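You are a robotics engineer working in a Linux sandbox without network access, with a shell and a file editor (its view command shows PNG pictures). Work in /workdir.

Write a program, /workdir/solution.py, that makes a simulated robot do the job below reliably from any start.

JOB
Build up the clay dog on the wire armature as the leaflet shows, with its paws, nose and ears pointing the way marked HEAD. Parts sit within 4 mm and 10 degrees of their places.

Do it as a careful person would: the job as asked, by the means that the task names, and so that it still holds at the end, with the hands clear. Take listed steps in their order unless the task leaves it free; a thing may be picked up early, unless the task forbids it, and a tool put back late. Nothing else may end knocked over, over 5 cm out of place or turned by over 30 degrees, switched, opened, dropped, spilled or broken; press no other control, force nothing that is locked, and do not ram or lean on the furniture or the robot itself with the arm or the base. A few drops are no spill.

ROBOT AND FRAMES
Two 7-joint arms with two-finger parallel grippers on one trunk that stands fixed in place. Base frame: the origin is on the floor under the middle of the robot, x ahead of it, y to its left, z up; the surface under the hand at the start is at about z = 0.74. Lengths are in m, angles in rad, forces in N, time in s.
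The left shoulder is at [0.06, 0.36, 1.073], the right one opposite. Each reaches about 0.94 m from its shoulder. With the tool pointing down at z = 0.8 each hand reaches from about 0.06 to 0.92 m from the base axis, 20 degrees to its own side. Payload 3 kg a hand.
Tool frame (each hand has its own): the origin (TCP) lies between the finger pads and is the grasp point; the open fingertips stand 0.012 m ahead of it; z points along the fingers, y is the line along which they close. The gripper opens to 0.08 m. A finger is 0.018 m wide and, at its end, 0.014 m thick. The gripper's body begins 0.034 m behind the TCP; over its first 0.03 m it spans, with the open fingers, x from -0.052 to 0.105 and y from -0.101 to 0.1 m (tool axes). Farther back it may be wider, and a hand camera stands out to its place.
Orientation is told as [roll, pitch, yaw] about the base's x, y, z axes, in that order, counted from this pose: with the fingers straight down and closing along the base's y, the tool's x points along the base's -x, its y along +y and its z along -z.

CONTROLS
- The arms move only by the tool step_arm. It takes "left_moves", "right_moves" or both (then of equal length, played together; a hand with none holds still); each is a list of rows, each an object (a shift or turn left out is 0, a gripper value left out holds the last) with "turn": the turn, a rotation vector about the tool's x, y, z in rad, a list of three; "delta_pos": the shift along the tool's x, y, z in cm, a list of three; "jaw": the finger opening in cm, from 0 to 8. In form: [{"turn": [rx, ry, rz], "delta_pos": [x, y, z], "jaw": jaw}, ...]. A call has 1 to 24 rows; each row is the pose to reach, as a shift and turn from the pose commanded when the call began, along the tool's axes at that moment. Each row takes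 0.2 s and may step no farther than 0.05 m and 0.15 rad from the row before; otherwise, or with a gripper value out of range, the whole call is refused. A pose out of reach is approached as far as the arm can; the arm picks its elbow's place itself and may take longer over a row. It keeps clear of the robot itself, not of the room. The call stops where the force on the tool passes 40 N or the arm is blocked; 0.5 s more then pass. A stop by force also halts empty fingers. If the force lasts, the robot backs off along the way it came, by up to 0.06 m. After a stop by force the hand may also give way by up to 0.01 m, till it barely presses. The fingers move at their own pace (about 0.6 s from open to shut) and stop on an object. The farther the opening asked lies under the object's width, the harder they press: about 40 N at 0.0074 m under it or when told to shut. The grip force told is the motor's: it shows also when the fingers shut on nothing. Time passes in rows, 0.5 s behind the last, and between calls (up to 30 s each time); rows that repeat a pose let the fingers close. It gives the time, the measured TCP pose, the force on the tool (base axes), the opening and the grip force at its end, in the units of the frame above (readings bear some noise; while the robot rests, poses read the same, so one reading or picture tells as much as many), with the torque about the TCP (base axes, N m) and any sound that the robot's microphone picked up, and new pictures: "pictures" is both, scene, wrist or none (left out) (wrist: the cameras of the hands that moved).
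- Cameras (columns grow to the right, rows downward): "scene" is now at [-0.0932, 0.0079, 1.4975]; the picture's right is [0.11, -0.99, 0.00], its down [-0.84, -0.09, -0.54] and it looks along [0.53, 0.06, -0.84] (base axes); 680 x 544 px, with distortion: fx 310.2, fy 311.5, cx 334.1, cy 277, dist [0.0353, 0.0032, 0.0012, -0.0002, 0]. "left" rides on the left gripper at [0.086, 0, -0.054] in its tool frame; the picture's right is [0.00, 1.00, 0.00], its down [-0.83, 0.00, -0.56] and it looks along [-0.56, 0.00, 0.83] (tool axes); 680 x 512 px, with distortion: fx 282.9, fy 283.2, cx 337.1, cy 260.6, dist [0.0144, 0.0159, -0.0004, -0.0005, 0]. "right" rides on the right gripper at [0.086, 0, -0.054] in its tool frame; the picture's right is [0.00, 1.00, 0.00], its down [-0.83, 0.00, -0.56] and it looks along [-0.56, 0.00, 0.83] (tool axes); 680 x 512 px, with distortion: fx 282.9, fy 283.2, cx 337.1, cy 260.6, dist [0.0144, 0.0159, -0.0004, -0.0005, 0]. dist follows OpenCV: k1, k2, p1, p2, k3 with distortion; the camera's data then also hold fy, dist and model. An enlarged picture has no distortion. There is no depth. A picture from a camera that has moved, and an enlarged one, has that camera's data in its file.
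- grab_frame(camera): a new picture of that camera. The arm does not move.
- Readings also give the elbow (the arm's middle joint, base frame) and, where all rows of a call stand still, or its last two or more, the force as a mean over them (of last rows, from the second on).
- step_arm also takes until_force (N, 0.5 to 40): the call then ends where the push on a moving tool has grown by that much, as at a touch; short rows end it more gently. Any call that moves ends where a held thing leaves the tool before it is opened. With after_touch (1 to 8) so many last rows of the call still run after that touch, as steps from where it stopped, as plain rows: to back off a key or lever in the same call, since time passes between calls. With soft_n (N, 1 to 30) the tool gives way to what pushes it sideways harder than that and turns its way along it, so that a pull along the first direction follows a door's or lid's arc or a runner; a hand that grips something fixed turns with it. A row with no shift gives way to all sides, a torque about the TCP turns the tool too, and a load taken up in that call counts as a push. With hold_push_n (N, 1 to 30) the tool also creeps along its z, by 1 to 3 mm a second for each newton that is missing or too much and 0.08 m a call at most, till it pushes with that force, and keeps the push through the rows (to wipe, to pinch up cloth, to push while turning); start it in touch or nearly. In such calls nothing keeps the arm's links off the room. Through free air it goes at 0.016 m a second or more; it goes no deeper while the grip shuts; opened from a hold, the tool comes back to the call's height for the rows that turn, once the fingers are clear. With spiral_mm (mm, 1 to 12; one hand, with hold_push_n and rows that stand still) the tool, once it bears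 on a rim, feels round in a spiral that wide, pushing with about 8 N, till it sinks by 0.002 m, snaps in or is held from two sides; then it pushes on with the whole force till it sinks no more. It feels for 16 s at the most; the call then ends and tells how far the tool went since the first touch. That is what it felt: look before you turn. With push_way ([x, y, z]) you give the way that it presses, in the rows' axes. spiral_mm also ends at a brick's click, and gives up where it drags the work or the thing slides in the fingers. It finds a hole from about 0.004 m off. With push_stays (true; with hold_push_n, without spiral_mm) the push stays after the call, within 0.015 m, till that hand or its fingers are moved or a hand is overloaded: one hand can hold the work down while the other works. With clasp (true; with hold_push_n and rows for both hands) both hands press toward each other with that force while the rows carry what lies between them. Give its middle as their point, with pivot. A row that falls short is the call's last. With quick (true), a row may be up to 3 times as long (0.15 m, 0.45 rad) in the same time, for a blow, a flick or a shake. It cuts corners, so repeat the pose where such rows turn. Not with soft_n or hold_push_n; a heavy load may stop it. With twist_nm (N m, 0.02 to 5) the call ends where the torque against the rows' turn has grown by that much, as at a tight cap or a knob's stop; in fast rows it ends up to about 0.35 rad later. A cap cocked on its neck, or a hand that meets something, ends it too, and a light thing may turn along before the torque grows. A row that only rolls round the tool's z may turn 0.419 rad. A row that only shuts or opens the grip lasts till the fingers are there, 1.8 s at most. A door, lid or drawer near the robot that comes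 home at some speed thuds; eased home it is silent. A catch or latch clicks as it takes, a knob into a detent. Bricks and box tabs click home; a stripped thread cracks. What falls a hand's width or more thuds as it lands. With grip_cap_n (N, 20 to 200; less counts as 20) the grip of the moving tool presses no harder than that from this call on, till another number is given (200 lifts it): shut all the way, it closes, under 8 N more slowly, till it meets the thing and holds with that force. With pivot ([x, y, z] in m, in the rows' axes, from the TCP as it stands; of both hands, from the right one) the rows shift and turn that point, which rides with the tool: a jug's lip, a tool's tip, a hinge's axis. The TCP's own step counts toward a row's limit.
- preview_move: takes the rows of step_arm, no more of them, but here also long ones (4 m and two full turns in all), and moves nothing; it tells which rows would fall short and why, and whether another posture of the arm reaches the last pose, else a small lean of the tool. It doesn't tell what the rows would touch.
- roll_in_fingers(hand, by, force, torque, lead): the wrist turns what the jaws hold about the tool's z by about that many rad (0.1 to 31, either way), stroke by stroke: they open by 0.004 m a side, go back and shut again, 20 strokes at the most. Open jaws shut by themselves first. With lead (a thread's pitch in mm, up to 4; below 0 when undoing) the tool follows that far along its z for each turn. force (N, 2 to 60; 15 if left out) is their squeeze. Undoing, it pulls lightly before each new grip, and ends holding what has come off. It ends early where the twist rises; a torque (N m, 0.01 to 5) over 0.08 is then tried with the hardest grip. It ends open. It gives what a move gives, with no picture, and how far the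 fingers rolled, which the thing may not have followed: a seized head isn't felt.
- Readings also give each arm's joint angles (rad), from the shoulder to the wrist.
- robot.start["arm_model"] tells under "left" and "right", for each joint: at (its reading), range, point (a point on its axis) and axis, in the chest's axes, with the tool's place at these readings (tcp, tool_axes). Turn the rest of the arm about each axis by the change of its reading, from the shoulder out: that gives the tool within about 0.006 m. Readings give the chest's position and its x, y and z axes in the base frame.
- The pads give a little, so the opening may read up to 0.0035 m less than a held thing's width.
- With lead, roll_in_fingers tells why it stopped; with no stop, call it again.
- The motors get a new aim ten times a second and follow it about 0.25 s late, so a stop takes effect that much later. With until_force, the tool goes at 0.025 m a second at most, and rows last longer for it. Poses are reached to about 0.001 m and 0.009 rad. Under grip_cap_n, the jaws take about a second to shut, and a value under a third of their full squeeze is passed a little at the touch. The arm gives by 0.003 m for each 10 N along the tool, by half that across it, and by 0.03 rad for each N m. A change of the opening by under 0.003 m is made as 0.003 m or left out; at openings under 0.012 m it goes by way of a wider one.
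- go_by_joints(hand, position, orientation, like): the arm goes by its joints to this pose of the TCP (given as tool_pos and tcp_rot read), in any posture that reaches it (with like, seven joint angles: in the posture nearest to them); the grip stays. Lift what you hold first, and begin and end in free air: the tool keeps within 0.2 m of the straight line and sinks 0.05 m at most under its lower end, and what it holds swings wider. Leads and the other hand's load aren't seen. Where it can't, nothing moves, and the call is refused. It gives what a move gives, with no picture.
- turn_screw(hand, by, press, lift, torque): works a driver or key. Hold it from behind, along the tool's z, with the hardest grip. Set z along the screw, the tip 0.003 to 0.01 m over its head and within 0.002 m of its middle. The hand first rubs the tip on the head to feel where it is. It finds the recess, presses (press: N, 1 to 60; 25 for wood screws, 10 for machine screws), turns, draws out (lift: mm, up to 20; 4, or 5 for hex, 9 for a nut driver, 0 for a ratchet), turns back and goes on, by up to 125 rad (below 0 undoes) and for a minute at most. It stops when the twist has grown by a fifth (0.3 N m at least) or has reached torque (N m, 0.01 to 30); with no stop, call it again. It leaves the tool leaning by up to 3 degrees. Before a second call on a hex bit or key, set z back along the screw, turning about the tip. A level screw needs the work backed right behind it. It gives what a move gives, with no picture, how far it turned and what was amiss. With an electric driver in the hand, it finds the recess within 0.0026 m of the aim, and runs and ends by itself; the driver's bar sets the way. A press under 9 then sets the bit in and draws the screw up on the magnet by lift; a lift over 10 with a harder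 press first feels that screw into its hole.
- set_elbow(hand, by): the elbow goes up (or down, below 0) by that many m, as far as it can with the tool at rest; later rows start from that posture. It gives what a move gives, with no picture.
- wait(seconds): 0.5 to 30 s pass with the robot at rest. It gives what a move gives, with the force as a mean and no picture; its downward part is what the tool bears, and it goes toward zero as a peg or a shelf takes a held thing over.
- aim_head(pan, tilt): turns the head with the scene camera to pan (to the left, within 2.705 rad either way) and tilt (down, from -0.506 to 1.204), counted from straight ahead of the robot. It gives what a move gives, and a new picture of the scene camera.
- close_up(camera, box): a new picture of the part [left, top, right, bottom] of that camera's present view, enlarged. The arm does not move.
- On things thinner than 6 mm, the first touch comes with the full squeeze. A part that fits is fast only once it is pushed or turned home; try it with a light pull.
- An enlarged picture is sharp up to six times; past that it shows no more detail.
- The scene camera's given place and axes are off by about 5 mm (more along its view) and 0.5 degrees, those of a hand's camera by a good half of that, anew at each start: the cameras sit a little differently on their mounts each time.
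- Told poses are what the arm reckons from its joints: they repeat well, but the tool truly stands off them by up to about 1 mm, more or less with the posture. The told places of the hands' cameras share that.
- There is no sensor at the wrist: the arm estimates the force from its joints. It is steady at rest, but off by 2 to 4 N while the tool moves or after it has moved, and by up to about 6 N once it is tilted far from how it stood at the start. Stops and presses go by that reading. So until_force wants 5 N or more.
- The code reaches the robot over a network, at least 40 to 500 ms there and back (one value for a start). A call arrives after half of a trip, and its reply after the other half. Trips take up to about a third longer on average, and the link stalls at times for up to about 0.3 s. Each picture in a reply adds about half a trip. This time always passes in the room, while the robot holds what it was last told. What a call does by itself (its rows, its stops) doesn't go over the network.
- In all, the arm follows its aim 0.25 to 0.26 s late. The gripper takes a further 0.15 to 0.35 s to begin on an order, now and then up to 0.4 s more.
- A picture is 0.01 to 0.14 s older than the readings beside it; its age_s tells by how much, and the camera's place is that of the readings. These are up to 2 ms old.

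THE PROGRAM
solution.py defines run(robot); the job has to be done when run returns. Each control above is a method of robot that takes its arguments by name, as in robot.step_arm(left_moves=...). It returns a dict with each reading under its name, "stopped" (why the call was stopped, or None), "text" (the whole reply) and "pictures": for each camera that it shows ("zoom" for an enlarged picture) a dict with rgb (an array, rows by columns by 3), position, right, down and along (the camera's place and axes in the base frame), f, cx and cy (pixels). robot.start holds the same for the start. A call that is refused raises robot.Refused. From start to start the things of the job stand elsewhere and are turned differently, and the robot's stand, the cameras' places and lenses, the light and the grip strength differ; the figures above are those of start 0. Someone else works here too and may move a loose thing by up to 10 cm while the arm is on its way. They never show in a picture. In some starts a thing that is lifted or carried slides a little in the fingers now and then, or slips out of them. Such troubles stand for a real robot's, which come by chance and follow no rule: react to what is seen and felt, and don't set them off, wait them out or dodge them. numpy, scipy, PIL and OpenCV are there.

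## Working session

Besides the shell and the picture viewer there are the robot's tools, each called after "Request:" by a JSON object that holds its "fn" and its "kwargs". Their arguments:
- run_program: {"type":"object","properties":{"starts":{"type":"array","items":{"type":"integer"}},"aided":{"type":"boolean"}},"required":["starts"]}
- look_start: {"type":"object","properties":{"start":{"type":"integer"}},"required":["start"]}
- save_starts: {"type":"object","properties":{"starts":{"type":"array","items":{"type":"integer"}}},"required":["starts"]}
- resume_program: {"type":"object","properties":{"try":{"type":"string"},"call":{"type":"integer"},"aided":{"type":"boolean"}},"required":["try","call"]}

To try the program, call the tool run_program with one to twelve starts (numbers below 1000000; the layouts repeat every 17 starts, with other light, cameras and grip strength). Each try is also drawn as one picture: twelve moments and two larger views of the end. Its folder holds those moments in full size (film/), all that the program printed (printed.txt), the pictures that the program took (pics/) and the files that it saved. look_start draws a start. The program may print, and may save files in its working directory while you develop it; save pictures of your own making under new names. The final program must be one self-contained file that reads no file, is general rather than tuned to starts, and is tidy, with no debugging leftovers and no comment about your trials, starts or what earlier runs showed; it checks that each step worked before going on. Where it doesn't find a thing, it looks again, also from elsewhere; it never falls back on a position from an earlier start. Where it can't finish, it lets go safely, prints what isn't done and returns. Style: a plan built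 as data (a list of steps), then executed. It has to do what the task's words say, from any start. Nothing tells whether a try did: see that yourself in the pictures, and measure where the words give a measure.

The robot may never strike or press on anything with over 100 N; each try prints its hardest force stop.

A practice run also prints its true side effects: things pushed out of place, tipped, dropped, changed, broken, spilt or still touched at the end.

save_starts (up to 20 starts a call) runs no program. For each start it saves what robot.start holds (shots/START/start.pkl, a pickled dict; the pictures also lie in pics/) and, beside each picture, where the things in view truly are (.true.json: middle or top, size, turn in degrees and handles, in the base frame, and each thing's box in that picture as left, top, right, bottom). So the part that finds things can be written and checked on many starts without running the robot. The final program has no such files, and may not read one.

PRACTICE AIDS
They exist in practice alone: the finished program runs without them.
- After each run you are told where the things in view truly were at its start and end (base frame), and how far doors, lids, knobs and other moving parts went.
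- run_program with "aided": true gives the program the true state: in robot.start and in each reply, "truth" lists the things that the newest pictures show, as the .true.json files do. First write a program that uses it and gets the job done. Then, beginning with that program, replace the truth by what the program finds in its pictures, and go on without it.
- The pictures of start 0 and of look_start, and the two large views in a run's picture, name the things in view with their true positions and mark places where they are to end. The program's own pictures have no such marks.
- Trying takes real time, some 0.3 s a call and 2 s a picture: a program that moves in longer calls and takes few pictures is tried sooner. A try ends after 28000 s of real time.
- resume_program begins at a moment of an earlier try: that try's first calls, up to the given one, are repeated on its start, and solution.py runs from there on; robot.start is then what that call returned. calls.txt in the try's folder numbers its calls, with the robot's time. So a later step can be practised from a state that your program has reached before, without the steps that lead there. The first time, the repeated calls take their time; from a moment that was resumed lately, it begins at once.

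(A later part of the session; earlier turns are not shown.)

```bash
cd /workdir; cat src/a_head.py; cat src/m_robot.py
```

```text
"""Builds the clay dog on its wire armature.

The hand cameras map the table, find the armature and tell each clay part by its outline. For each
step of PLAN a grip is sought that is free both where the part lies and at its seat; if there is
none, the part is first set down in a better way. The other hand's camera then measures how the part
sits in the fingers, the part is lowered onto its wire or peg, and its place is checked in pictures.

Lengths are in metres and angles in radians, unless noted. The armature's frame lies in the middle
of the board's top, with x toward HEAD. A part's frame lies between its holes on its underside, with
the armature's axes once the part is in place.
"""
from collections import namedtuple
from contextlib import contextmanager, suppress
from functools import cached_property, lru_cache, partial
from itertools import product

import cv2
import numpy as np
from scipy import ndimage
from scipy.spatial import ConvexHull, cKDTree
from scipy.spatial.transform import Rotation

# The leaflet. Seats and the top of the wire or peg are in mm in the armature's frame; "on" names the
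# part whose pegs carry this one. A part that "spins" may be put on any way round and turned afterwards.
Step = namedtuple("Step", "part seats peg_top on spins", defaults=[None, False])
PLAN = [
    Step("front paw", [(55, 14.5, 0), (55, -14.5, 0)], 139),
    Step("hind paw", [(-68, 14.5, 0), (-68, -14.5, 0)], 139),
    Step("upper foreleg", [(55, 14.5, 51.8), (55, -14.5, 51.8)], 139),
    Step("thigh", [(-68, 14.5, 54.1), (-68, -14.5, 54.1)], 139),
    Step("rump", [(-68, 0, 104.2)], 139),
    Step("breast", [(55, 0, 100.5)], 139),
    Step("ribcage", [(2, 0, 94.3)], 124),
    Step("back strip", [(-13.8, 0.5, 152.4)], 160, "ribcage"),
    Step("tail", [(-79.6, 0, 151.8)], 165.5, "rump"),
    Step("neck", [(63, 0, 152.3)], 172, "breast"),
    Step("head", [(74, 0, 196.4)], 212, "neck", spins=True),
    Step("ear", [(70.7, 10.5, 225.6), (70.7, -10.5, 225.6)], 234.2, "head", spins=True),
]

# Moves are sought with ever more leeway: the highest cost, the height above its seat from which a part
# may slide down by itself, and how often it may be set down on the table first.
LEEWAYS = [(9, 0.02, 1), (14, 0.02, 3), (24, 0.06, 3)]

# The workplace.
TABLE, MAT_TOP, BOARD_TOP, TALLEST = 0.740, 0.752, 0.768, 1.05
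LEAFLET_WIDTH, LEAFLET_LEAN = 0.42, 0.29
PLINTH = np.array([0.22, 0.08, 0.03])
AREA = np.array([[0.14, -0.62], [0.98, 0.62]])
BOARD = np.array([[0.125, 0.055, 0], [-0.125, 0.055, 0], [-0.125, -0.055, 0], [0.125, -0.055, 0]])
WIRES = np.array([[0.055, 0.0145, 0], [0.055, -0.0145, 0], [-0.068, 0.0145, 0], [-0.068, -0.0145, 0]])
WIRE_TOP = 0.139
POST = np.array([0.002, 0, 0])
POST_BLOCKS = [(0.004, 0.004, 0, 0.091), (0.013, 0.01, 0.091, 0.094), (0.003, 0.003, 0.094, 0.124)]
TRAVEL = 1.19                           # height of the tool for long moves and for most pictures
PARK_AT = np.array([0.36, 0.62, TRAVEL])
SHOW_AT = np.array([0.5, 0.27, 1.17])   # where the left hand shows a part to the right one's camera

# The robot. The hand is a set of boxes in the tool frame: low corner, high corner, and the finger
# (-1 or 1) that the box moves with.
SIDE = {"left": 1, "right": -1}
OTHER = {"left": "right", "right": "left"}
HAND = [
    ((-0.009, 0, -0.008), (0.009, 0.015, 0.012), 1),
    ((-0.009, -0.015, -0.008), (0.009, 0, 0.012), -1),
    ((-0.0105, 0.003, -0.034), (0.0105, 0.027, -0.008), 1),
    ((-0.0105, -0.027, -0.034), (0.0105, -0.003, -0.008), -1),
    ((-0.021, -0.102, -0.06), (0.021, 0.102, -0.033), 0),
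    ((-0.032, -0.104, -0.125), (0.032, 0.104, -0.06), 0),
    ((-0.052, -0.016, -0.078), (-0.03, 0.016, -0.042), 0),
    ((0.068, -0.014, -0.081), (0.106, 0.014, -0.046), 0),
    ((0.02, -0.006, -0.095), (0.08, 0.006, -0.072), 0),
    ((-0.048, -0.088, -0.16), (0.048, 0.088, -0.1), 0),
]
POINTING_DOWN = np.diag([-1.0, 1.0, -1.0])
CAMERA_AT = np.array([0.0865, 0, -0.054])
CAMERA_AXES = np.array([[0, 1, 0], [-0.8271, 0, -0.5622], [-0.5622, 0, 0.8271]]).T
FULL_OPEN = 0.08
GRIP_FORCE = 25
UP = np.array([0.0, 0.0, 1.0])


# ---------------------------------------------------------------------------------------- geometry

def pose(rotation=np.eye(3), position=np.zeros(3)):
    rotation, position = np.asarray(rotation), np.asarray(position)
    result = np.zeros(np.broadcast_shapes(rotation.shape[:-2], position.shape[:-1]) + (4, 4))
    result[..., :3, :3], result[..., :3, 3], result[..., 3, 3] = rotation, position, 1
    return result


def inverse(frame):
    back = np.swapaxes(frame[..., :3, :3], -1, -2)
    return pose(back, -(back @ frame[..., :3, 3:])[..., 0])


def apply(frame, points):
    if frame.ndim == 2:
        return points @ frame[:3, :3].T + frame[:3, 3]
    return points @ np.swapaxes(frame[:, :3, :3], 1, 2) + frame[:, None, :3, 3]


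def turn(vector):
    return Rotation.from_rotvec(vector).as_matrix()


def turn_z(angle):
    return turn(np.multiply.outer(angle, UP))


def turn_vector(rotation):
    return Rotation.from_matrix(rotation).as_rotvec()


def heading(frame):
    return np.arctan2(frame[1, 0] - frame[0, 1], frame[0, 0] + frame[1, 1])


def raised(frame, height):
    return pose(position=np.multiply.outer(height, UP)) @ frame


def unit(vectors):
    return vectors / (np.linalg.norm(vectors, axis=-1, keepdims=True) + 1e-15)


def circle(count):
    angles = 2 * np.pi * np.arange(count) / count
    return np.c_[np.cos(angles), np.sin(angles)]


def sphere(count):
    """Directions spread evenly, the first one straight up."""
    heights, angles = np.linspace(1, -1, count), 2.39996 * np.arange(count)
    return np.c_[np.sqrt(1 - heights ** 2)[:, None] * np.c_[np.cos(angles), np.sin(angles)], heights]


def righting(ways):
    """The least rotations that make these directions point up."""
    axes = unit(np.cross(ways, UP) + [1e-9, 0, 0])
    return turn(axes * np.arccos(np.clip(ways[..., 2:], -1, 1)))


def grid(*axes):
    return np.stack(np.meshgrid(*axes, indexing="ij"), -1)


def disc(radius):
    steps = np.arange(-int(radius), int(radius) + 1)
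    return (np.linalg.norm(grid(steps, steps), axis=2) <= radius).astype(np.uint8)


def thinned(points, spacing):
    """Indices of one point in each cube of that size."""
    return np.unique(np.floor(points / spacing).astype(int) @ [1 << 40, 1 << 20, 1], return_index=True)[1]


def facing(azimuth, tilt=0.0):
    """Tool axes with the camera looking toward the azimuth and the fingers tilted that way."""
    return turn_z(azimuth) @ turn([0, -tilt, 0]) @ POINTING_DOWN


def between(start, goal, step, angle=0.13):
    """Evenly spaced poses on the straight way from start to goal, the goal included."""
    spin, shift = turn_vector(start[:3, :3].T @ goal[:3, :3]), goal[:3, 3] - start[:3, 3]
    count = int(max(np.linalg.norm(shift) / step, np.linalg.norm(spin) / angle)) + 1
    shares = np.arange(1, count + 1)[:, None] / count
    return pose(start[:3, :3] @ turn(shares * spin), start[:3, 3] + shares * shift)


def hand_boxes(opening):
    return np.array([[low, high] + np.array([0, side * opening / 2, 0]) for low, high, side in HAND])


def hidden(points, eye, tool, opening, margin=0.0015):
    """Which of the points a hand hides from the eye."""
    boxes, local = hand_boxes(opening), apply(inverse(tool), points)
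    way = apply(inverse(tool), eye) - local + 1e-12
    first, second = (boxes[:, None, 0] - margin - local) / way, (boxes[:, None, 1] + margin - local) / way
    enter, leave = np.minimum(first, second).max(2), np.maximum(first, second).min(2)
    return ((enter < leave) & (leave > 0) & (enter < 1)).any(0)


class Arm:
    """The kinematics of one arm, for many postures at once."""

    REST = np.array([0, 0, 0, 2.2, 0, 1.0, -0.8])
    WEIGHT = np.array([0.3, 0.1, 1, 0.05, 1, 0.3, 0.1])

    def __init__(self, start, hand):
        model, self.side = start["arm_model"][hand], SIDE[hand]
        chest = pose(np.transpose(start["chest axes"]), start["chest position"])
        self.zero, (self.low, self.high) = np.array(model["at"]), np.transpose(model["range"])
        self.points = apply(chest, np.array(model["point"]))
        self.axes = unit(np.array(model["axis"]) @ chest[:3, :3].T)
        self.cross = np.cross(np.eye(3), self.axes[:, None])
        self.tool = chest @ pose(turn(turn_vector(np.transpose(model["tool_axes"]))), model["tcp"])

    def forward(self, joints):
        """The tool's poses, and a point on each joint's axis with that axis."""
        angles = (joints - self.zero)[..., None, None]
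        turns = np.eye(3) + np.sin(angles) * self.cross + (1 - np.cos(angles)) * (self.cross @ self.cross)
        rotation, shift, points, axes = np.eye(3)[None], np.zeros((len(joints), 3)), [], []
        for joint in range(7):
            points.append(rotation @ self.points[joint] + shift)
            rotation = rotation @ turns[:, joint]
            axes.append(rotation @ self.axes[joint])
            shift = points[-1] - rotation @ self.points[joint]
        return pose(rotation, shift) @ self.tool, np.stack(points, 1), np.stack(axes, 1)

    def strain(self, joints):
        """How awkward postures are (far from rest, near a limit, wrist straight), and the gradient."""
        over = np.maximum(joints - self.high + 0.45, 0) - np.maximum(self.low + 0.45 - joints, 0)
        over[:, 5] -= np.maximum(0.5 - joints[:, 5], 0)
        away = joints - self.REST
        return (self.WEIGHT * away ** 2 + 20 * over ** 2).sum(1), self.WEIGHT * away + 20 * over

    def solve(self, goals, joints, rounds=50, ease=0.25):
        """Postures that reach the goals, sought from the given ones, and their strain (inf: not reached)."""
        for left in range(rounds, 0, -1):
            tool, points, axes = self.forward(joints)
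            spin = turn_vector(goals[:, :3, :3] @ np.swapaxes(tool[:, :3, :3], 1, 2))
            error = np.hstack([goals[:, :3, 3] - tool[:, :3, 3], 0.3 * spin])[..., None]
            rates = np.concatenate([np.cross(axes, tool[:, None, :3, 3] - points), 0.3 * axes], 2)
            jacobian = np.swapaxes(rates, 1, 2)
            wish = -np.clip(self.strain(joints)[1] * ease * (left > 8), -0.15, 0.15)[..., None]
            rest = np.linalg.solve(jacobian @ rates + 2e-4 * np.eye(6), error - jacobian @ wish)
            change = (wish + rates @ rest)[..., 0]
            change *= np.minimum(1, 0.4 / (np.abs(change).max(1, keepdims=True) + 1e-9))
            joints = np.clip(joints + change, self.low + 0.06, self.high - 0.06)
        return joints, np.where(np.linalg.norm(error, axis=(1, 2)) < 1e-3, self.strain(joints)[0], np.inf)

    def best(self, goals):
        """The easiest posture for each goal, and its strain."""
        seeds = self.REST + np.outer([-1.8, 0, 1.8], np.eye(7)[6])
        joints, strain = self.solve(np.repeat(goals, 3, 0), np.tile(seeds, (len(goals), 1)))
        pick = 3 * np.arange(len(goals)) + strain.reshape(-1, 3).argmin(1)
        return joints[pick], strain[pick]

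    def balls(self, joints):
        """Centres and radii of balls that enclose the wrist and the forearm, which bulges inward."""
        tool, points, axes = self.forward(joints)
        wrist, flange, up = points[:, 5], points[:, 6], -tool[:, :3, 2]
        back, inward = self.side * axes[:, 4], -self.side * axes[:, 5]
        centres = [flange + 0.05 * up, flange + 0.12 * up, wrist, wrist + 0.075 * inward,
                   wrist + 0.08 * (back + inward), wrist + 0.16 * back + 0.05 * inward, wrist + 0.24 * back,
                   wrist + 0.32 * back]
        return np.stack(centres, 1), np.array([0.06, 0.06, 0.07, 0.075, 0.07, 0.08, 0.085, 0.085])

    @cached_property
    def parked(self):
        return self.best(pose(facing(0), [PARK_AT * [1, self.side, 1]]))[0][0]

    def cramped(self, joints):
        """Whether postures bring the hand or the forearm near a pedestal or near the other, parked arm."""
        def with_hand(postures):
            (centres, radii), tool = self.balls(postures), self.forward(postures)[0]
            hand = apply(tool, np.array([[0, -0.05, -0.08], [0, 0.05, -0.08], [0.06, 0, -0.06], [0, 0, -0.02]]))
            return np.hstack([centres, hand]), np.r_[radii, [0.07] * 4]
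        (centres, radii), (parked, sizes) = with_hand(joints), with_hand(self.parked[None])
        pedestal = self.points[0] + np.outer([-0.24, -0.12, 0], UP)
        others = np.vstack([pedestal, np.vstack([pedestal, parked[0]]) * [1, -1, 1]])
        sizes = np.r_[[0.085] * 3, [0.12] * 3, sizes + 0.02]
        return (np.linalg.norm(centres[:, :, None] - others, axis=3) < radii[:, None] + sizes).any((1, 2))

    def above(self, goals):
        """Poses at travel height over the goals, drawn in or out to where the arm reaches well."""
        tops = raised(goals, TRAVEL - goals[:, 2, 3] + 0.1 * np.maximum(goals[:, 2, 2] + 0.47, 0))
        out = tops[:, :2, 3] - 0.2 * tops[:, :2, 2] - self.points[0, :2]
        radius = np.linalg.norm(out, axis=1, keepdims=True)
        tops[:, :2, 3] += out * (np.clip(radius, 0.36, 0.64) / radius - 1)
        return tops


# ------------------------------------------------------------------------------------------ motion

class Trouble(Exception):
    """An attempt has failed in a way that another attempt may mend."""


class Unfinished(Exception):
    """The job cannot be carried on."""


class Body:
    """Moves the arms and takes pictures."""

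    def __init__(self, robot):
        self.robot, self.reading = robot, robot.start
        self.arms = {hand: Arm(robot.start, hand) for hand in SIDE}
        self.cameras = {hand: Camera(robot.start["pictures"][hand]) for hand in SIDE}
        self.parked = set()

    def tool(self, hand):
        rotation = Rotation.from_euler("xyz", self.reading[hand + "_tcp_rot"]).as_matrix()
        return pose(rotation @ POINTING_DOWN, self.reading[hand + "_tool_pos"])

    def opening(self, hand):
        return self.reading[hand + "_grip_width"]

    def holds(self, hand):
        return self.opening(hand) > 0.004 and self.reading[hand + "_grip_force"] > 5

    def joints(self, hand):
        return np.array(self.reading[hand + "_joint angles"])

    def wait(self, seconds=0.5):
        self.reading = self.robot.wait(seconds=seconds)

    def slide(self, hand, *goals, step=0.04, jaw=None, **options):
        """Moves in straight lines through the goals. Gives the reason for a stop, or None."""
        self.parked.discard(hand)
        corners = (self.tool(hand),) + goals
        way = np.concatenate([between(start, goal, step) for start, goal in zip(corners, goals)])
        for first in range(0, len(way), 22):
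            rows = [{"turn": turn_vector(row[:3, :3]).tolist(), "delta_pos": (100 * row[:3, 3]).tolist()}
                    for row in inverse(self.tool(hand)) @ way[first:first + 22]]
            if jaw is not None:
                rows[0]["jaw"] = 100 * float(min(jaw, FULL_OPEN))
            self.reading = self.robot.step_arm(**{hand + "_moves": rows}, **options)
            if self.reading["stopped"]:
                return self.reading["stopped"]
        return None

    def reach(self, hand, *goals, **options):
        """Slides through the goals, and makes sure that the last one is reached."""
        for way in (goals, goals[-1:]):
            stopped = self.slide(hand, *way, **options)
            miss = inverse(goals[-1]) @ self.tool(hand)
            if stopped:
                break
            if np.linalg.norm(miss[:3, 3]) < 0.002 and np.linalg.norm(turn_vector(miss[:3, :3])) < 0.02:
                return
        raise Trouble(f"the {hand} hand did not get there: {stopped or 'out of reach'}")

    def come_down(self, hand, joints, tool, height, **options):
        """Goes by way of a posture at travel height to that height over a pose."""
        self.travel(hand, joints)
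        clear, goal = way_up(self.arms[hand], tool[None])[0, 0], raised(tool, height)
        self.reach(hand, *([clear] if clear[2, 3] > goal[2, 3] else []), goal, **options)

    def set_jaw(self, hand, opening):
        row = {"jaw": 100 * float(min(opening, FULL_OPEN))}
        self.reading = self.robot.step_arm(**{hand + "_moves": [row]}, grip_cap_n=GRIP_FORCE)
        self.wait()

    def rise(self, hand):
        """Goes straight up until the hand is clear of all that stands on the table."""
        tool = self.tool(hand)
        if tool[2, 3] < TRAVEL - 0.03:
            return self.slide(hand, *way_up(self.arms[hand], tool[None])[0])
        return None

    def swing(self, hand, joints):
        """Goes by the joints to a posture at travel height, if need be by way of easier ones."""
        self.parked.discard(hand)
        arm = self.arms[hand]
        home = arm.best(pose(facing(0), [[0.5, 0.3 * SIDE[hand], TRAVEL + 0.05]]))[0][0]
        stops = [np.r_[home[:6], end[6]] for end in (self.joints(hand), joints)]
        for route in ([joints], [home, joints], stops + [(stops[1] + joints) / 2, joints]):
            try:
                for stop in route:
                    goal = arm.forward(stop[None])[0][0]
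                    angles = Rotation.from_matrix(goal[:3, :3] @ POINTING_DOWN).as_euler("xyz")
                    self.reading = self.robot.go_by_joints(hand=hand, position=goal[:3, 3].tolist(),
                                                           orientation=angles.tolist(), like=stop.tolist())
                    if self.reading["stopped"]:
                        raise Trouble(f"the {hand} arm was stopped on its way: {self.reading['stopped']}")
                return
            except self.robot.Refused:
                continue
        raise Trouble(f"the {hand} arm found no way")

    def park(self, hand):
        if hand not in self.parked:
            self.rise(hand)
            self.swing(hand, self.arms[hand].parked)
            self.parked.add(hand)

    def travel(self, hand, joints):
        """Takes one arm to a posture at travel height, with the other out of the way."""
        self.rise(hand)
        self.park(OTHER[hand])
        self.swing(hand, joints)

    def picture(self, hand, target, radius, fingers=False):
        """An enlarged picture of a ball around the target; the fingers are left out unless asked for."""
        camera, tool = self.cameras[hand], self.tool(hand)
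        box = camera.box(apply(inverse(tool), target), radius, fingers)
        shot = self.robot.close_up(camera=hand, box=box)["pictures"]["zoom"]
        return Picture(shot, camera, (tool, self.opening(hand)) if fingers else None)

    def viewpoints(self, target, count, relief, elevations=(42, 55, 75)):
        """Hands and postures at travel height that see the target from directions far apart."""
        options = []
        for hand, arm in self.arms.items():
            tools, ways = [], []
            for elevation in np.radians(elevations):
                for azimuth in np.radians(np.arange(0, 360, 30)):
                    axes = facing(azimuth, max(np.radians(52) - elevation, 0))
                    offset = axes @ CAMERA_AT
                    way = np.array([np.cos(azimuth), np.sin(azimuth), -np.tan(elevation)])
                    eye = target + way * (TRAVEL + offset[2] - target[2]) / way[2]
                    within = 0.2 < (eye - offset)[0] < 0.78 and abs(eye[1]) < 0.66
                    if within and not (relief and relief.hides(target, eye)):
                        tools.append(pose(axes, eye - offset))
                        ways.append(unit(way))
            if tools:
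                joints, strain = arm.best(np.array(tools))
                strain[arm.cramped(joints)] = np.inf
                options += [(hand, *option) for option in zip(joints, strain, ways) if option[1] < 4]
        chosen = []
        while options and len(chosen) < count:
            def merit(option):
                hand, _, strain, way = option
                apart = min([np.linalg.norm(way - other[3]) for other in chosen], default=1)
                new_hand = bool(chosen) and all(hand != other[0] for other in chosen)
                return apart + 0.5 * way[2] - 0.06 * strain - 0.12 * new_hand
            chosen.append(options.pop(int(np.argmax([merit(option) for option in options]))))
        return [(hand, joints) for hand, joints, _, _ in chosen]

    def look(self, targets, radius, count, relief=None, **options):
        """Pictures of each target from several sides, taken along a short round."""
        views = [(*view, target) for target in targets
                 for view in self.viewpoints(target, count, relief, **options)]
        pictures = []
        while views:
            effort = [np.abs(joints - self.joints(hand)).max() + 9 * (hand in self.parked)
                      for hand, joints, _ in views]
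            hand, joints, target = views.pop(int(np.argmin(effort)))
            try:
                self.travel(hand, joints)
            except Trouble:
                continue
            self.wait()
            pictures.append(self.picture(hand, target, radius))
        return pictures


def way_up(arm, tools):
    """For each tool pose the corners of its way to travel height: straight up, then over to the top."""
    clear = raised(tools, np.maximum(1.1 - tools[:, 2, 3], 0.02))
    return np.stack([clear, arm.above(tools)], 1)
```

```bash
cd /workdir; cat src/p_build.py; cat src/z_dev.py
```

```text
# -------------------------------------------------------------------------------------------- work

class Builder:
    """Carries out the steps of the plan."""

    ATTEMPTS = 12
    SEARCH = np.c_[np.vstack([[0, 0], 0.002 * circle(6)]), np.zeros(7)]

    def __init__(self, robot):
        self.body = Body(robot)
        self.shapes = {name: Shape(name) for name in MODELS}
        self.scene = None
        self.offsets = {hand: np.zeros(3) for hand in SIDE}
        self.shunned = []

    # Looking.

    def overview(self, **options):
        rows = [[np.array([x, y, MAT_TOP]) for y in (-0.4, -0.14, 0.14, 0.4)] for x in (0.34, 0.64, 0.88)]
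        return self.body.look(rows[0] + rows[1], 0.24, 4, **options) + self.body.look(rows[2], 0.24, 1, **options)

    def map_table(self):
        for elevations in ((42, 55, 75), (48, 65, 85)):
            pictures = self.overview(elevations=elevations)
            for camera in self.body.cameras.values():
                camera.learn_colour([picture for picture in pictures if picture.camera is camera] or pictures)
            armature = find_armature(pictures)
            if armature is not None:
                break
        else:
            raise Unfinished("the armature was not found")
        self.scene = Scene(pictures, armature, self.shapes)
        near = {hand: self.near_views(hand) for hand in SIDE}
        self.scene.armature = fit_armature(pictures + sum(near.values(), []), armature, (0.004, 0.002, 0.002))[0]
        for hand, views in near.items():
            self.offsets[hand] = sum(picture.shift for picture in views) / (len(views) + 1) * np.array([1, 1, 0])
        self.scene.survey(pictures, AREA[0] + 0.03, AREA[1] - 0.03)

    def near_views(self, hand):
        """Pictures of the armature from close by, which also show by how much this arm errs there."""
        body, relief = self.body, self.scene.relief()
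        place = Place(None, raised(self.scene.armature, 0.06), relief)
        axes = facing(np.arange(6) * np.pi / 3 + np.pi / 6)
        views = pose(axes, axes @ (-0.24 * CAMERA_AXES[:, 2] - CAMERA_AT))
        pictures = []
        for view, joints, cost in zip(views, *place.postures(body.arms[hand], views)):
            blocked = place.lift(relief.widened(0.015), BODY_SKIN, view[:3, :3], view[None, :3, 3], np.zeros(1))
            if cost < 2 and not blocked:
                with suppress(Trouble):
                    body.come_down(hand, joints, place.frame @ view, 0)
                    body.wait()
                    pictures.append(body.picture(hand, place.frame[:3, 3], 0.11))
        return pictures

    def look_around(self, spot, reach, views=5):
        pictures = self.body.look([spot], reach + 0.025, views, self.scene.relief())
        self.scene.survey(pictures, spot[:2] - reach, spot[:2] + reach, spot if reach < 0.1 else None)
        return pictures

    def find(self, name):
        """The loose parts of that name, seen from close by. If one is not where it was, the search widens."""
        known = partial(self.scene.called, name)
        expected = sum(len(step.seats) for step in PLAN if step.part == name)
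        expected -= sum(part.shape.name == name for part in self.scene.built)
        for search in range(4):
            spots, found = [part.centre for part in known()], []
            for spot in spots:
                pictures = self.look_around(spot, 0.06)
                for part in known():
                    if np.abs(part.centre - spot)[:2].max() < 0.06:
                        views = best_views(pictures, part.skin)
                        found.append(best_fit(part.shape, views, spun(part.shape, part.frame)))
                        self.scene.loose[self.scene.loose.index(part)] = found[-1]
            found = [part for part in known() if part in found]
            if len(found) >= expected or found and search >= 2:
                return found
            if search == 0 and spots:
                for spot in spots:
                    self.look_around(spot, 0.15, 6)
            if search < 3 and (search or len(known()) < expected):
                pictures = self.overview(elevations=np.array([42, 55, 75]) + 4 * search)
                self.scene.survey(pictures, AREA[0] + 0.03, AREA[1] - 0.03)
                for lump in lumps(self.scene.strays)[-3:]:
                    if len(lump) > 30 and len(known()) < expected:
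                        self.look_around(lump.mean(0), 0.06, 6)
        raise Unfinished(f"the {name} was not found")

    def measure(self, hand, shape, grip):
        """Shows the held part to the other hand's camera from three sides. Gives the true grip."""
        body, other = self.body, OTHER[hand]
        spot = SHOW_AT * [1, SIDE[hand], 1]
        shown = body.arms[hand].best(pose(facing(0), [spot]))[0][0]
        axes = facing(SIDE[hand] * np.pi / 2, np.radians(60))
        stand = pose(axes, [spot - 0.02 * UP - axes @ (0.235 * CAMERA_AXES[:, 2] + CAMERA_AT)])
        postures = [np.r_[shown[:6], roll] for roll in (-2.9, -0.8, 1.3)]
        postures = postures if body.joints(hand)[6] < -0.8 else postures[::-1]
        body.travel(hand, postures[0])
        body.swing(other, body.arms[other].best(stand)[0][0])
        pictures, held = [], inverse(grip)
        for posture in postures:
            if pictures:
                body.swing(hand, posture)
            body.wait()
            tool = body.tool(hand)
            pictures.append(body.picture(other, apply(tool @ held, shape.centre), shape.radius + 0.015))
            pictures[-1].holder, pictures[-1].screen = tool, (tool, body.opening(hand))
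        fits = [fit_part(shape, pictures, frame) for frame in spun(shape, held)]
        if max(fit.match for fit in fits) < 0.7:
            pivots = pose(turn(np.outer([0, -0.3, 0.3, -0.7, 0.7], [0, 1, 0]))) @ held
            fits += [fit_part(shape, pictures, frame, reaches=(0.012, 0.012, 0.008, 0.005, 0.003, 0.002, 0.001))
                     for frame in pivots]
        part = max(fits, key=lambda fit: fit.match - 0.06 * np.linalg.norm(turn_vector((grip @ fit.frame)[:3, :3])))
        note("measure", shape.name, hand, six(held, part.frame), round(part.match, 2))
        if part.match < 0.35:
            raise Trouble(f"the {shape.name} is not seen in the fingers")
        return inverse(part.frame)

    def inspect(self, step, frame):
        """Where a part is that has been let go at this pose on the armature; None if it is not there."""
        scene, shape = self.scene, self.shapes[step.part]
        centre = apply(frame, shape.centre)
        pictures = self.body.look([centre], shape.radius + 0.02, 6, scene.relief(), elevations=(24, 33, 42, 55, 75))
        for picture in pictures:
            scene.mark_blind(picture, centre)
        turned = frame @ pose(turn_z(np.radians([0, -15, 15, -35, 35])))
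        part = best_fit(shape, pictures, turned, reaches=(0.003, 0.002, 0.0015, 0.001, 0.001),
                        spread=(0.005, 0.005, 0.2, 0.0015, 0.0015, 0.0015), on_clay=True)
        note("inspect", shape.name, six(frame, part.frame), round(part.match, 2))
        return part if part.match > 0.3 and np.mean([is_there(part, picture) for picture in pictures]) > 0.4 else None

    # Choosing.

    def seats(self, step):
        """The seats of a step that are still empty. Those on another part's pegs follow that part."""
        base = self.scene.armature
        if step.on:
            carrier = next(part for part in self.scene.built if part.shape.name == step.on)
            meant = np.array(next(other for other in PLAN if other.part == step.on).seats[0]) / 1000
            base = carrier.frame @ pose(position=-meant)
        angle = np.clip(self.scene.askew(base), -0.05, 0.05)
        axes = turn_z(angle) @ self.scene.armature[:3, :3]
        return [pose(axes, spot) for spot in apply(base, np.array(step.seats) / 1000)
                if not any(part.shape.name == step.part and np.linalg.norm(part.frame[:3, 3] - spot) < 0.01
                           for part in self.scene.built)]

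    def choose(self, step, parts, detours):
        """The next move: to a seat if a good grip allows it, else to the table to make room for one.

        Of a pair, one that does not stand upright goes first, while both seats are still free. The more
        detours by way of the table have been made, the more leeway is given."""
        scene, arms, shape = self.scene, self.body.arms, self.shapes[step.part]
        starts = [Place(shape, part.frame, scene.relief(part), self.shunned) for part in parts]
        starts = [start for start in starts if not start.covered()]
        lying = [start for start in starts if start.frame[2, 2] < 0.7]
        for start in starts:
            move = start.frame[2, 2] < -0.7 and find_tipping(arms, start, scene.free_spots(start), 9, detours)
            if move:
                return move
        relief, entry = scene.relief(), step.peg_top / 1000 - step.seats[0][2] / 1000
        leeways = LEEWAYS[min(len(detours) // 3, 2):]
        for group, (limit, drop, depth) in product(filter(None, [lying, starts]), leeways):
            drop = min(drop, entry / 3)
            goals, turned = ([Place(shape, seat @ pose(turn_z(angle)), relief, self.shunned, drop, entry)
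                              for angle in np.radians(angles) for seat in self.seats(step)]
                             for angles in ([0], [40, -40, 80, -80, 120, -120, 160, -160] * step.spins))
            move = cheapest_move(arms, group, goals, limit)
            for start in group:
                move = move or find_staging(arms, start, goals, scene.free_spots(start), limit, depth, detours=detours)
            for goal in turned:
                move = move or cheapest_move(arms, group, [goal], limit)
            if move:
                return move
        for start in lying:
            move = find_tipping(arms, start, scene.free_spots(start), LEEWAYS[-1][0], detours)
            if move:
                return move
        distances = [min(cKDTree(part.skin).query(other.skin[::10])[0].min() for part in parts)
                     for other in scene.loose]
        for distance, other in sorted(zip(distances, scene.loose), key=lambda pair: pair[0]):
            move = distance < 0.07 and other not in parts and self.aside(other)
            if move:
                return move
        raise Trouble(f"no grip was found on the {shape.name}")

    def aside(self, part):
        """A move that takes a loose part to a free spot, if there is one."""
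        start = Place(part.shape, part.frame, self.scene.relief(part), self.shunned)
        return not start.covered() and find_staging(self.body.arms, start, [], self.scene.free_spots(start), 16)

    def hemmed_in(self, step):
        """The loose parts of a step that will be hard to take once the dog stands in the way."""
        scene, arms, shape = self.scene, self.body.arms, self.shapes[step.part]
        dog = scene.ground.plus(apply(scene.armature, dog_skin(self.shapes, PLAN[:PLAN.index(step) + 1])))
        parts = []
        for part in scene.called(step.part):
            away = Anywhere(shape, part.frame[:3, :3], 0.005)
            now = find_move(arms, Place(shape, part.frame, scene.ground), away, 14)
            if now and not find_move(arms, Place(shape, part.frame, dog), away, now.cost + 5):
                parts.append(part)
        return parts

    # Handling.

    def aim(self, hand, tool):
        return pose(position=-self.offsets[hand]) @ tool

    @contextmanager
    def trying(self, tool):
        """Remembers a tool pose as one to avoid if trouble arises with it."""
        try:
            yield tool
        except Trouble:
            self.shunned.append(tool)
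            raise

    def grasp(self, move):
        body, hand, shape = self.body, move.hand, move.start.shape
        part = Part(shape, move.start.frame)
        with self.trying(self.aim(hand, part.frame @ move.grip)) as tool:
            body.come_down(hand, move.joints, tool, 0.1, jaw=move.opening)
            picture = body.picture(hand, part.centre, shape.radius + 0.02, fingers=True)
            self.scene.mark_blind(picture)
            if not is_there(part, picture):
                raise Trouble(f"the {shape.name} is no longer where it was")
            body.reach(hand, raised(tool, 0.015), until_force=8)
            body.reach(hand, tool, step=0.004, until_force=8)
            body.set_jaw(hand, 0)
            note("grasp", round(1e3 * move.width, 1), round(1e3 * body.opening(hand), 1), six(tool, body.tool(hand)))
            if not -0.005 < body.opening(hand) - move.width < 0.004:
                body.set_jaw(hand, move.opening)
                raise Trouble(f"the fingers missed the {shape.name}")

    def lower(self, move, grip):
        """Lowers the held part to its goal, feeling for the wire or peg if there is one."""
        body, hand, goal, entry = self.body, move.hand, move.goal, move.goal.entry
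        for judged, width in ((grip, body.opening(hand) + 0.001), (move.grip, move.width)):
            cost, opening, drop = goal.judge(judged[:3, :3], judged[None, :3, 3], np.array([width]),
                                             goal.drop + 0.003)[:, 0]
            joints, strain = goal.postures(body.arms[hand], judged[None])
            if cost + strain[0] < np.inf and alike(judged, grip):
                break
        else:
            self.shunned.append(move.start.frame @ move.grip)
            raise Trouble(f"the {goal.shape.name} sits badly in the fingers")
        with self.trying(self.aim(hand, goal.frame @ grip)) as tool:
            body.come_down(hand, joints[0], tool, entry + 0.02)
            for shift in self.SEARCH:
                line = pose(position=shift) @ tool
                body.reach(hand, raised(line, entry + 0.004), step=0.01)
                note(" hover", six(raised(line, entry + 0.004), body.tool(hand)))
                body.slide(hand, raised(line, max(entry - 0.009, drop - 0.001)), step=0.002, until_force=7)
                height = body.tool(hand)[2, 3] - tool[2, 3]
                note(" peck", round(1e3 * (entry - height), 1), body.reading[hand + "_wrist_force"])
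                if not body.holds(hand):
                    raise Trouble(f"the {goal.shape.name} slipped")
                if not entry or height < entry - 0.004:
                    break
                body.reach(hand, raised(body.tool(hand), 0.004), step=0.01)
            else:
                return False
            for slack in (0.001, 0.01, 0.01, 0.01):
                if entry and body.tool(hand)[2, 3] > tool[2, 3] + drop + slack:
                    body.slide(hand, raised(line, drop - 0.001), step=0.005, until_force=10)
                    note(" down", round(1e3 * drop), six(raised(line, drop - 0.001), body.tool(hand)))
        self.let_go(hand, opening)
        return True

    def let_go(self, hand, opening):
        self.body.set_jaw(hand, opening)
        self.body.slide(hand, raised(self.body.tool(hand), 0.03), step=0.01)
        self.body.rise(hand)

    def put_back(self, move):
        """Sets a part that is still in the fingers down where it was taken."""
        body, hand = self.body, move.hand
        if body.holds(hand):
            tool = self.aim(hand, move.start.frame @ move.grip)
            with suppress(Trouble):
                body.come_down(hand, move.joints, tool, 0.06)
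                body.slide(hand, tool, step=0.004, until_force=6)
        self.let_go(hand, move.opening + 0.004)

    def carry(self, move):
        """Takes a part that is in the fingers to its goal; if that fails, back to where it was."""
        body, hand, shape = self.body, move.hand, move.start.shape
        try:
            body.slide(hand, raised(body.tool(hand), 0.03), step=0.015) or body.rise(hand)
            grip = move.grip
            for _ in range(3):
                if not body.holds(hand):
                    raise Trouble(f"the {shape.name} slipped")
                grip = self.measure(hand, shape, grip)
                if self.lower(move, grip):
                    return
            raise Trouble(f"the {shape.name} does not go on")
        except (Trouble, body.robot.Refused):
            self.put_back(move)
            raise

    def straighten(self, step, part):
        """Turns a part on its wire or peg until it points the right way. Gives where it is then."""
        scene = self.scene
        for _ in range(7):
            error = scene.askew(part.frame)
            if abs(error) < np.radians(4):
                break
            start, goal = (Place(part.shape, part.frame @ pose(turn_z(angle)), scene.relief(), self.shunned)
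                           for angle in (0, np.clip(-error, -1, 1)))
            move = find_move(self.body.arms, start, goal, 20)
            if move is None:
                break
            with suppress(Trouble):
                self.grasp(move)
                self.body.slide(move.hand, self.aim(move.hand, goal.frame @ move.grip), until_force=10)
            self.let_go(move.hand, move.opening)
            part = self.inspect(step, goal.frame) or part
        return part

    def perform(self, step, move):
        """Makes a move, and notes where the part is afterwards."""
        scene, shape, frame = self.scene, move.goal.shape, move.goal.frame
        note("move", shape.name, "seat" if move.goal.entry else "stage", move)
        self.grasp(move)
        try:
            self.carry(move)
        except Trouble:
            if not (move.goal.entry and self.inspect(step, frame)):
                raise
        scene.loose = [part for part in scene.loose if part.frame is not move.start.frame]
        if not move.goal.entry:
            scene.loose.append(Part(shape, frame))
            return
        part = self.inspect(step, frame)
        if part is None:
            raise Trouble(f"the {shape.name} is not seen on its seat")
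        scene.built.append(self.straighten(step, part))

    def prepare(self, step):
        """Moves the parts of a step out of any nook that the growing dog would close."""
        for _ in range(3):
            if not self.hemmed_in(step):
                return
            self.find(step.part)
            for move in filter(None, map(self.aside, self.hemmed_in(step))):
                with suppress(Trouble):
                    self.perform(step, move)

    def build(self, step):
        """Fills the seats of a step."""
        detours = []
        for _ in range(self.ATTEMPTS * len(step.seats)):
            try:
                note("ATTEMPT", self, step)
                move = self.choose(step, self.find(step.part), detours)
                self.perform(step, move)
                detours = [] if move.goal.entry else detours + [move.goal]
            except Trouble as trouble:
                print(f"Trying again, as {trouble}.")
            if not self.seats(step):
                return
        raise Unfinished(f"the {step.part} could not be put on")

    def withdraw(self):
        for hand in SIDE:
            with suppress(Trouble):
                self.body.rise(hand)
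        for hand in SIDE:
            with suppress(Trouble):
                self.body.park(hand)


def run(robot):
    builder, steps = Builder(robot), list(PLAN)
    try:
        builder.withdraw()
        builder.map_table()
        for step in steps:
            builder.prepare(step)
        while steps:
            builder.build(steps[0])
            steps.pop(0)
        crooked = [part.shape.name for part in builder.scene.built
                   if abs(builder.scene.askew(part.frame)) > np.radians(10)]
        print(f"All parts are on, but not turned straight: {', '.join(crooked)}." if crooked else "The dog is built.")
    except (Unfinished, robot.Refused) as reason:
        print(f"Stopped, as {reason}. Not done: {', '.join(step.part for step in steps)}.")
    builder.withdraw()


def note(*args): pass
def six(a, b): return np.r_[np.degrees(turn_vector((inverse(a) @ b)[:3, :3])), (inverse(a) @ b)[:3, 3] * 1e3].round(1).tolist()
```

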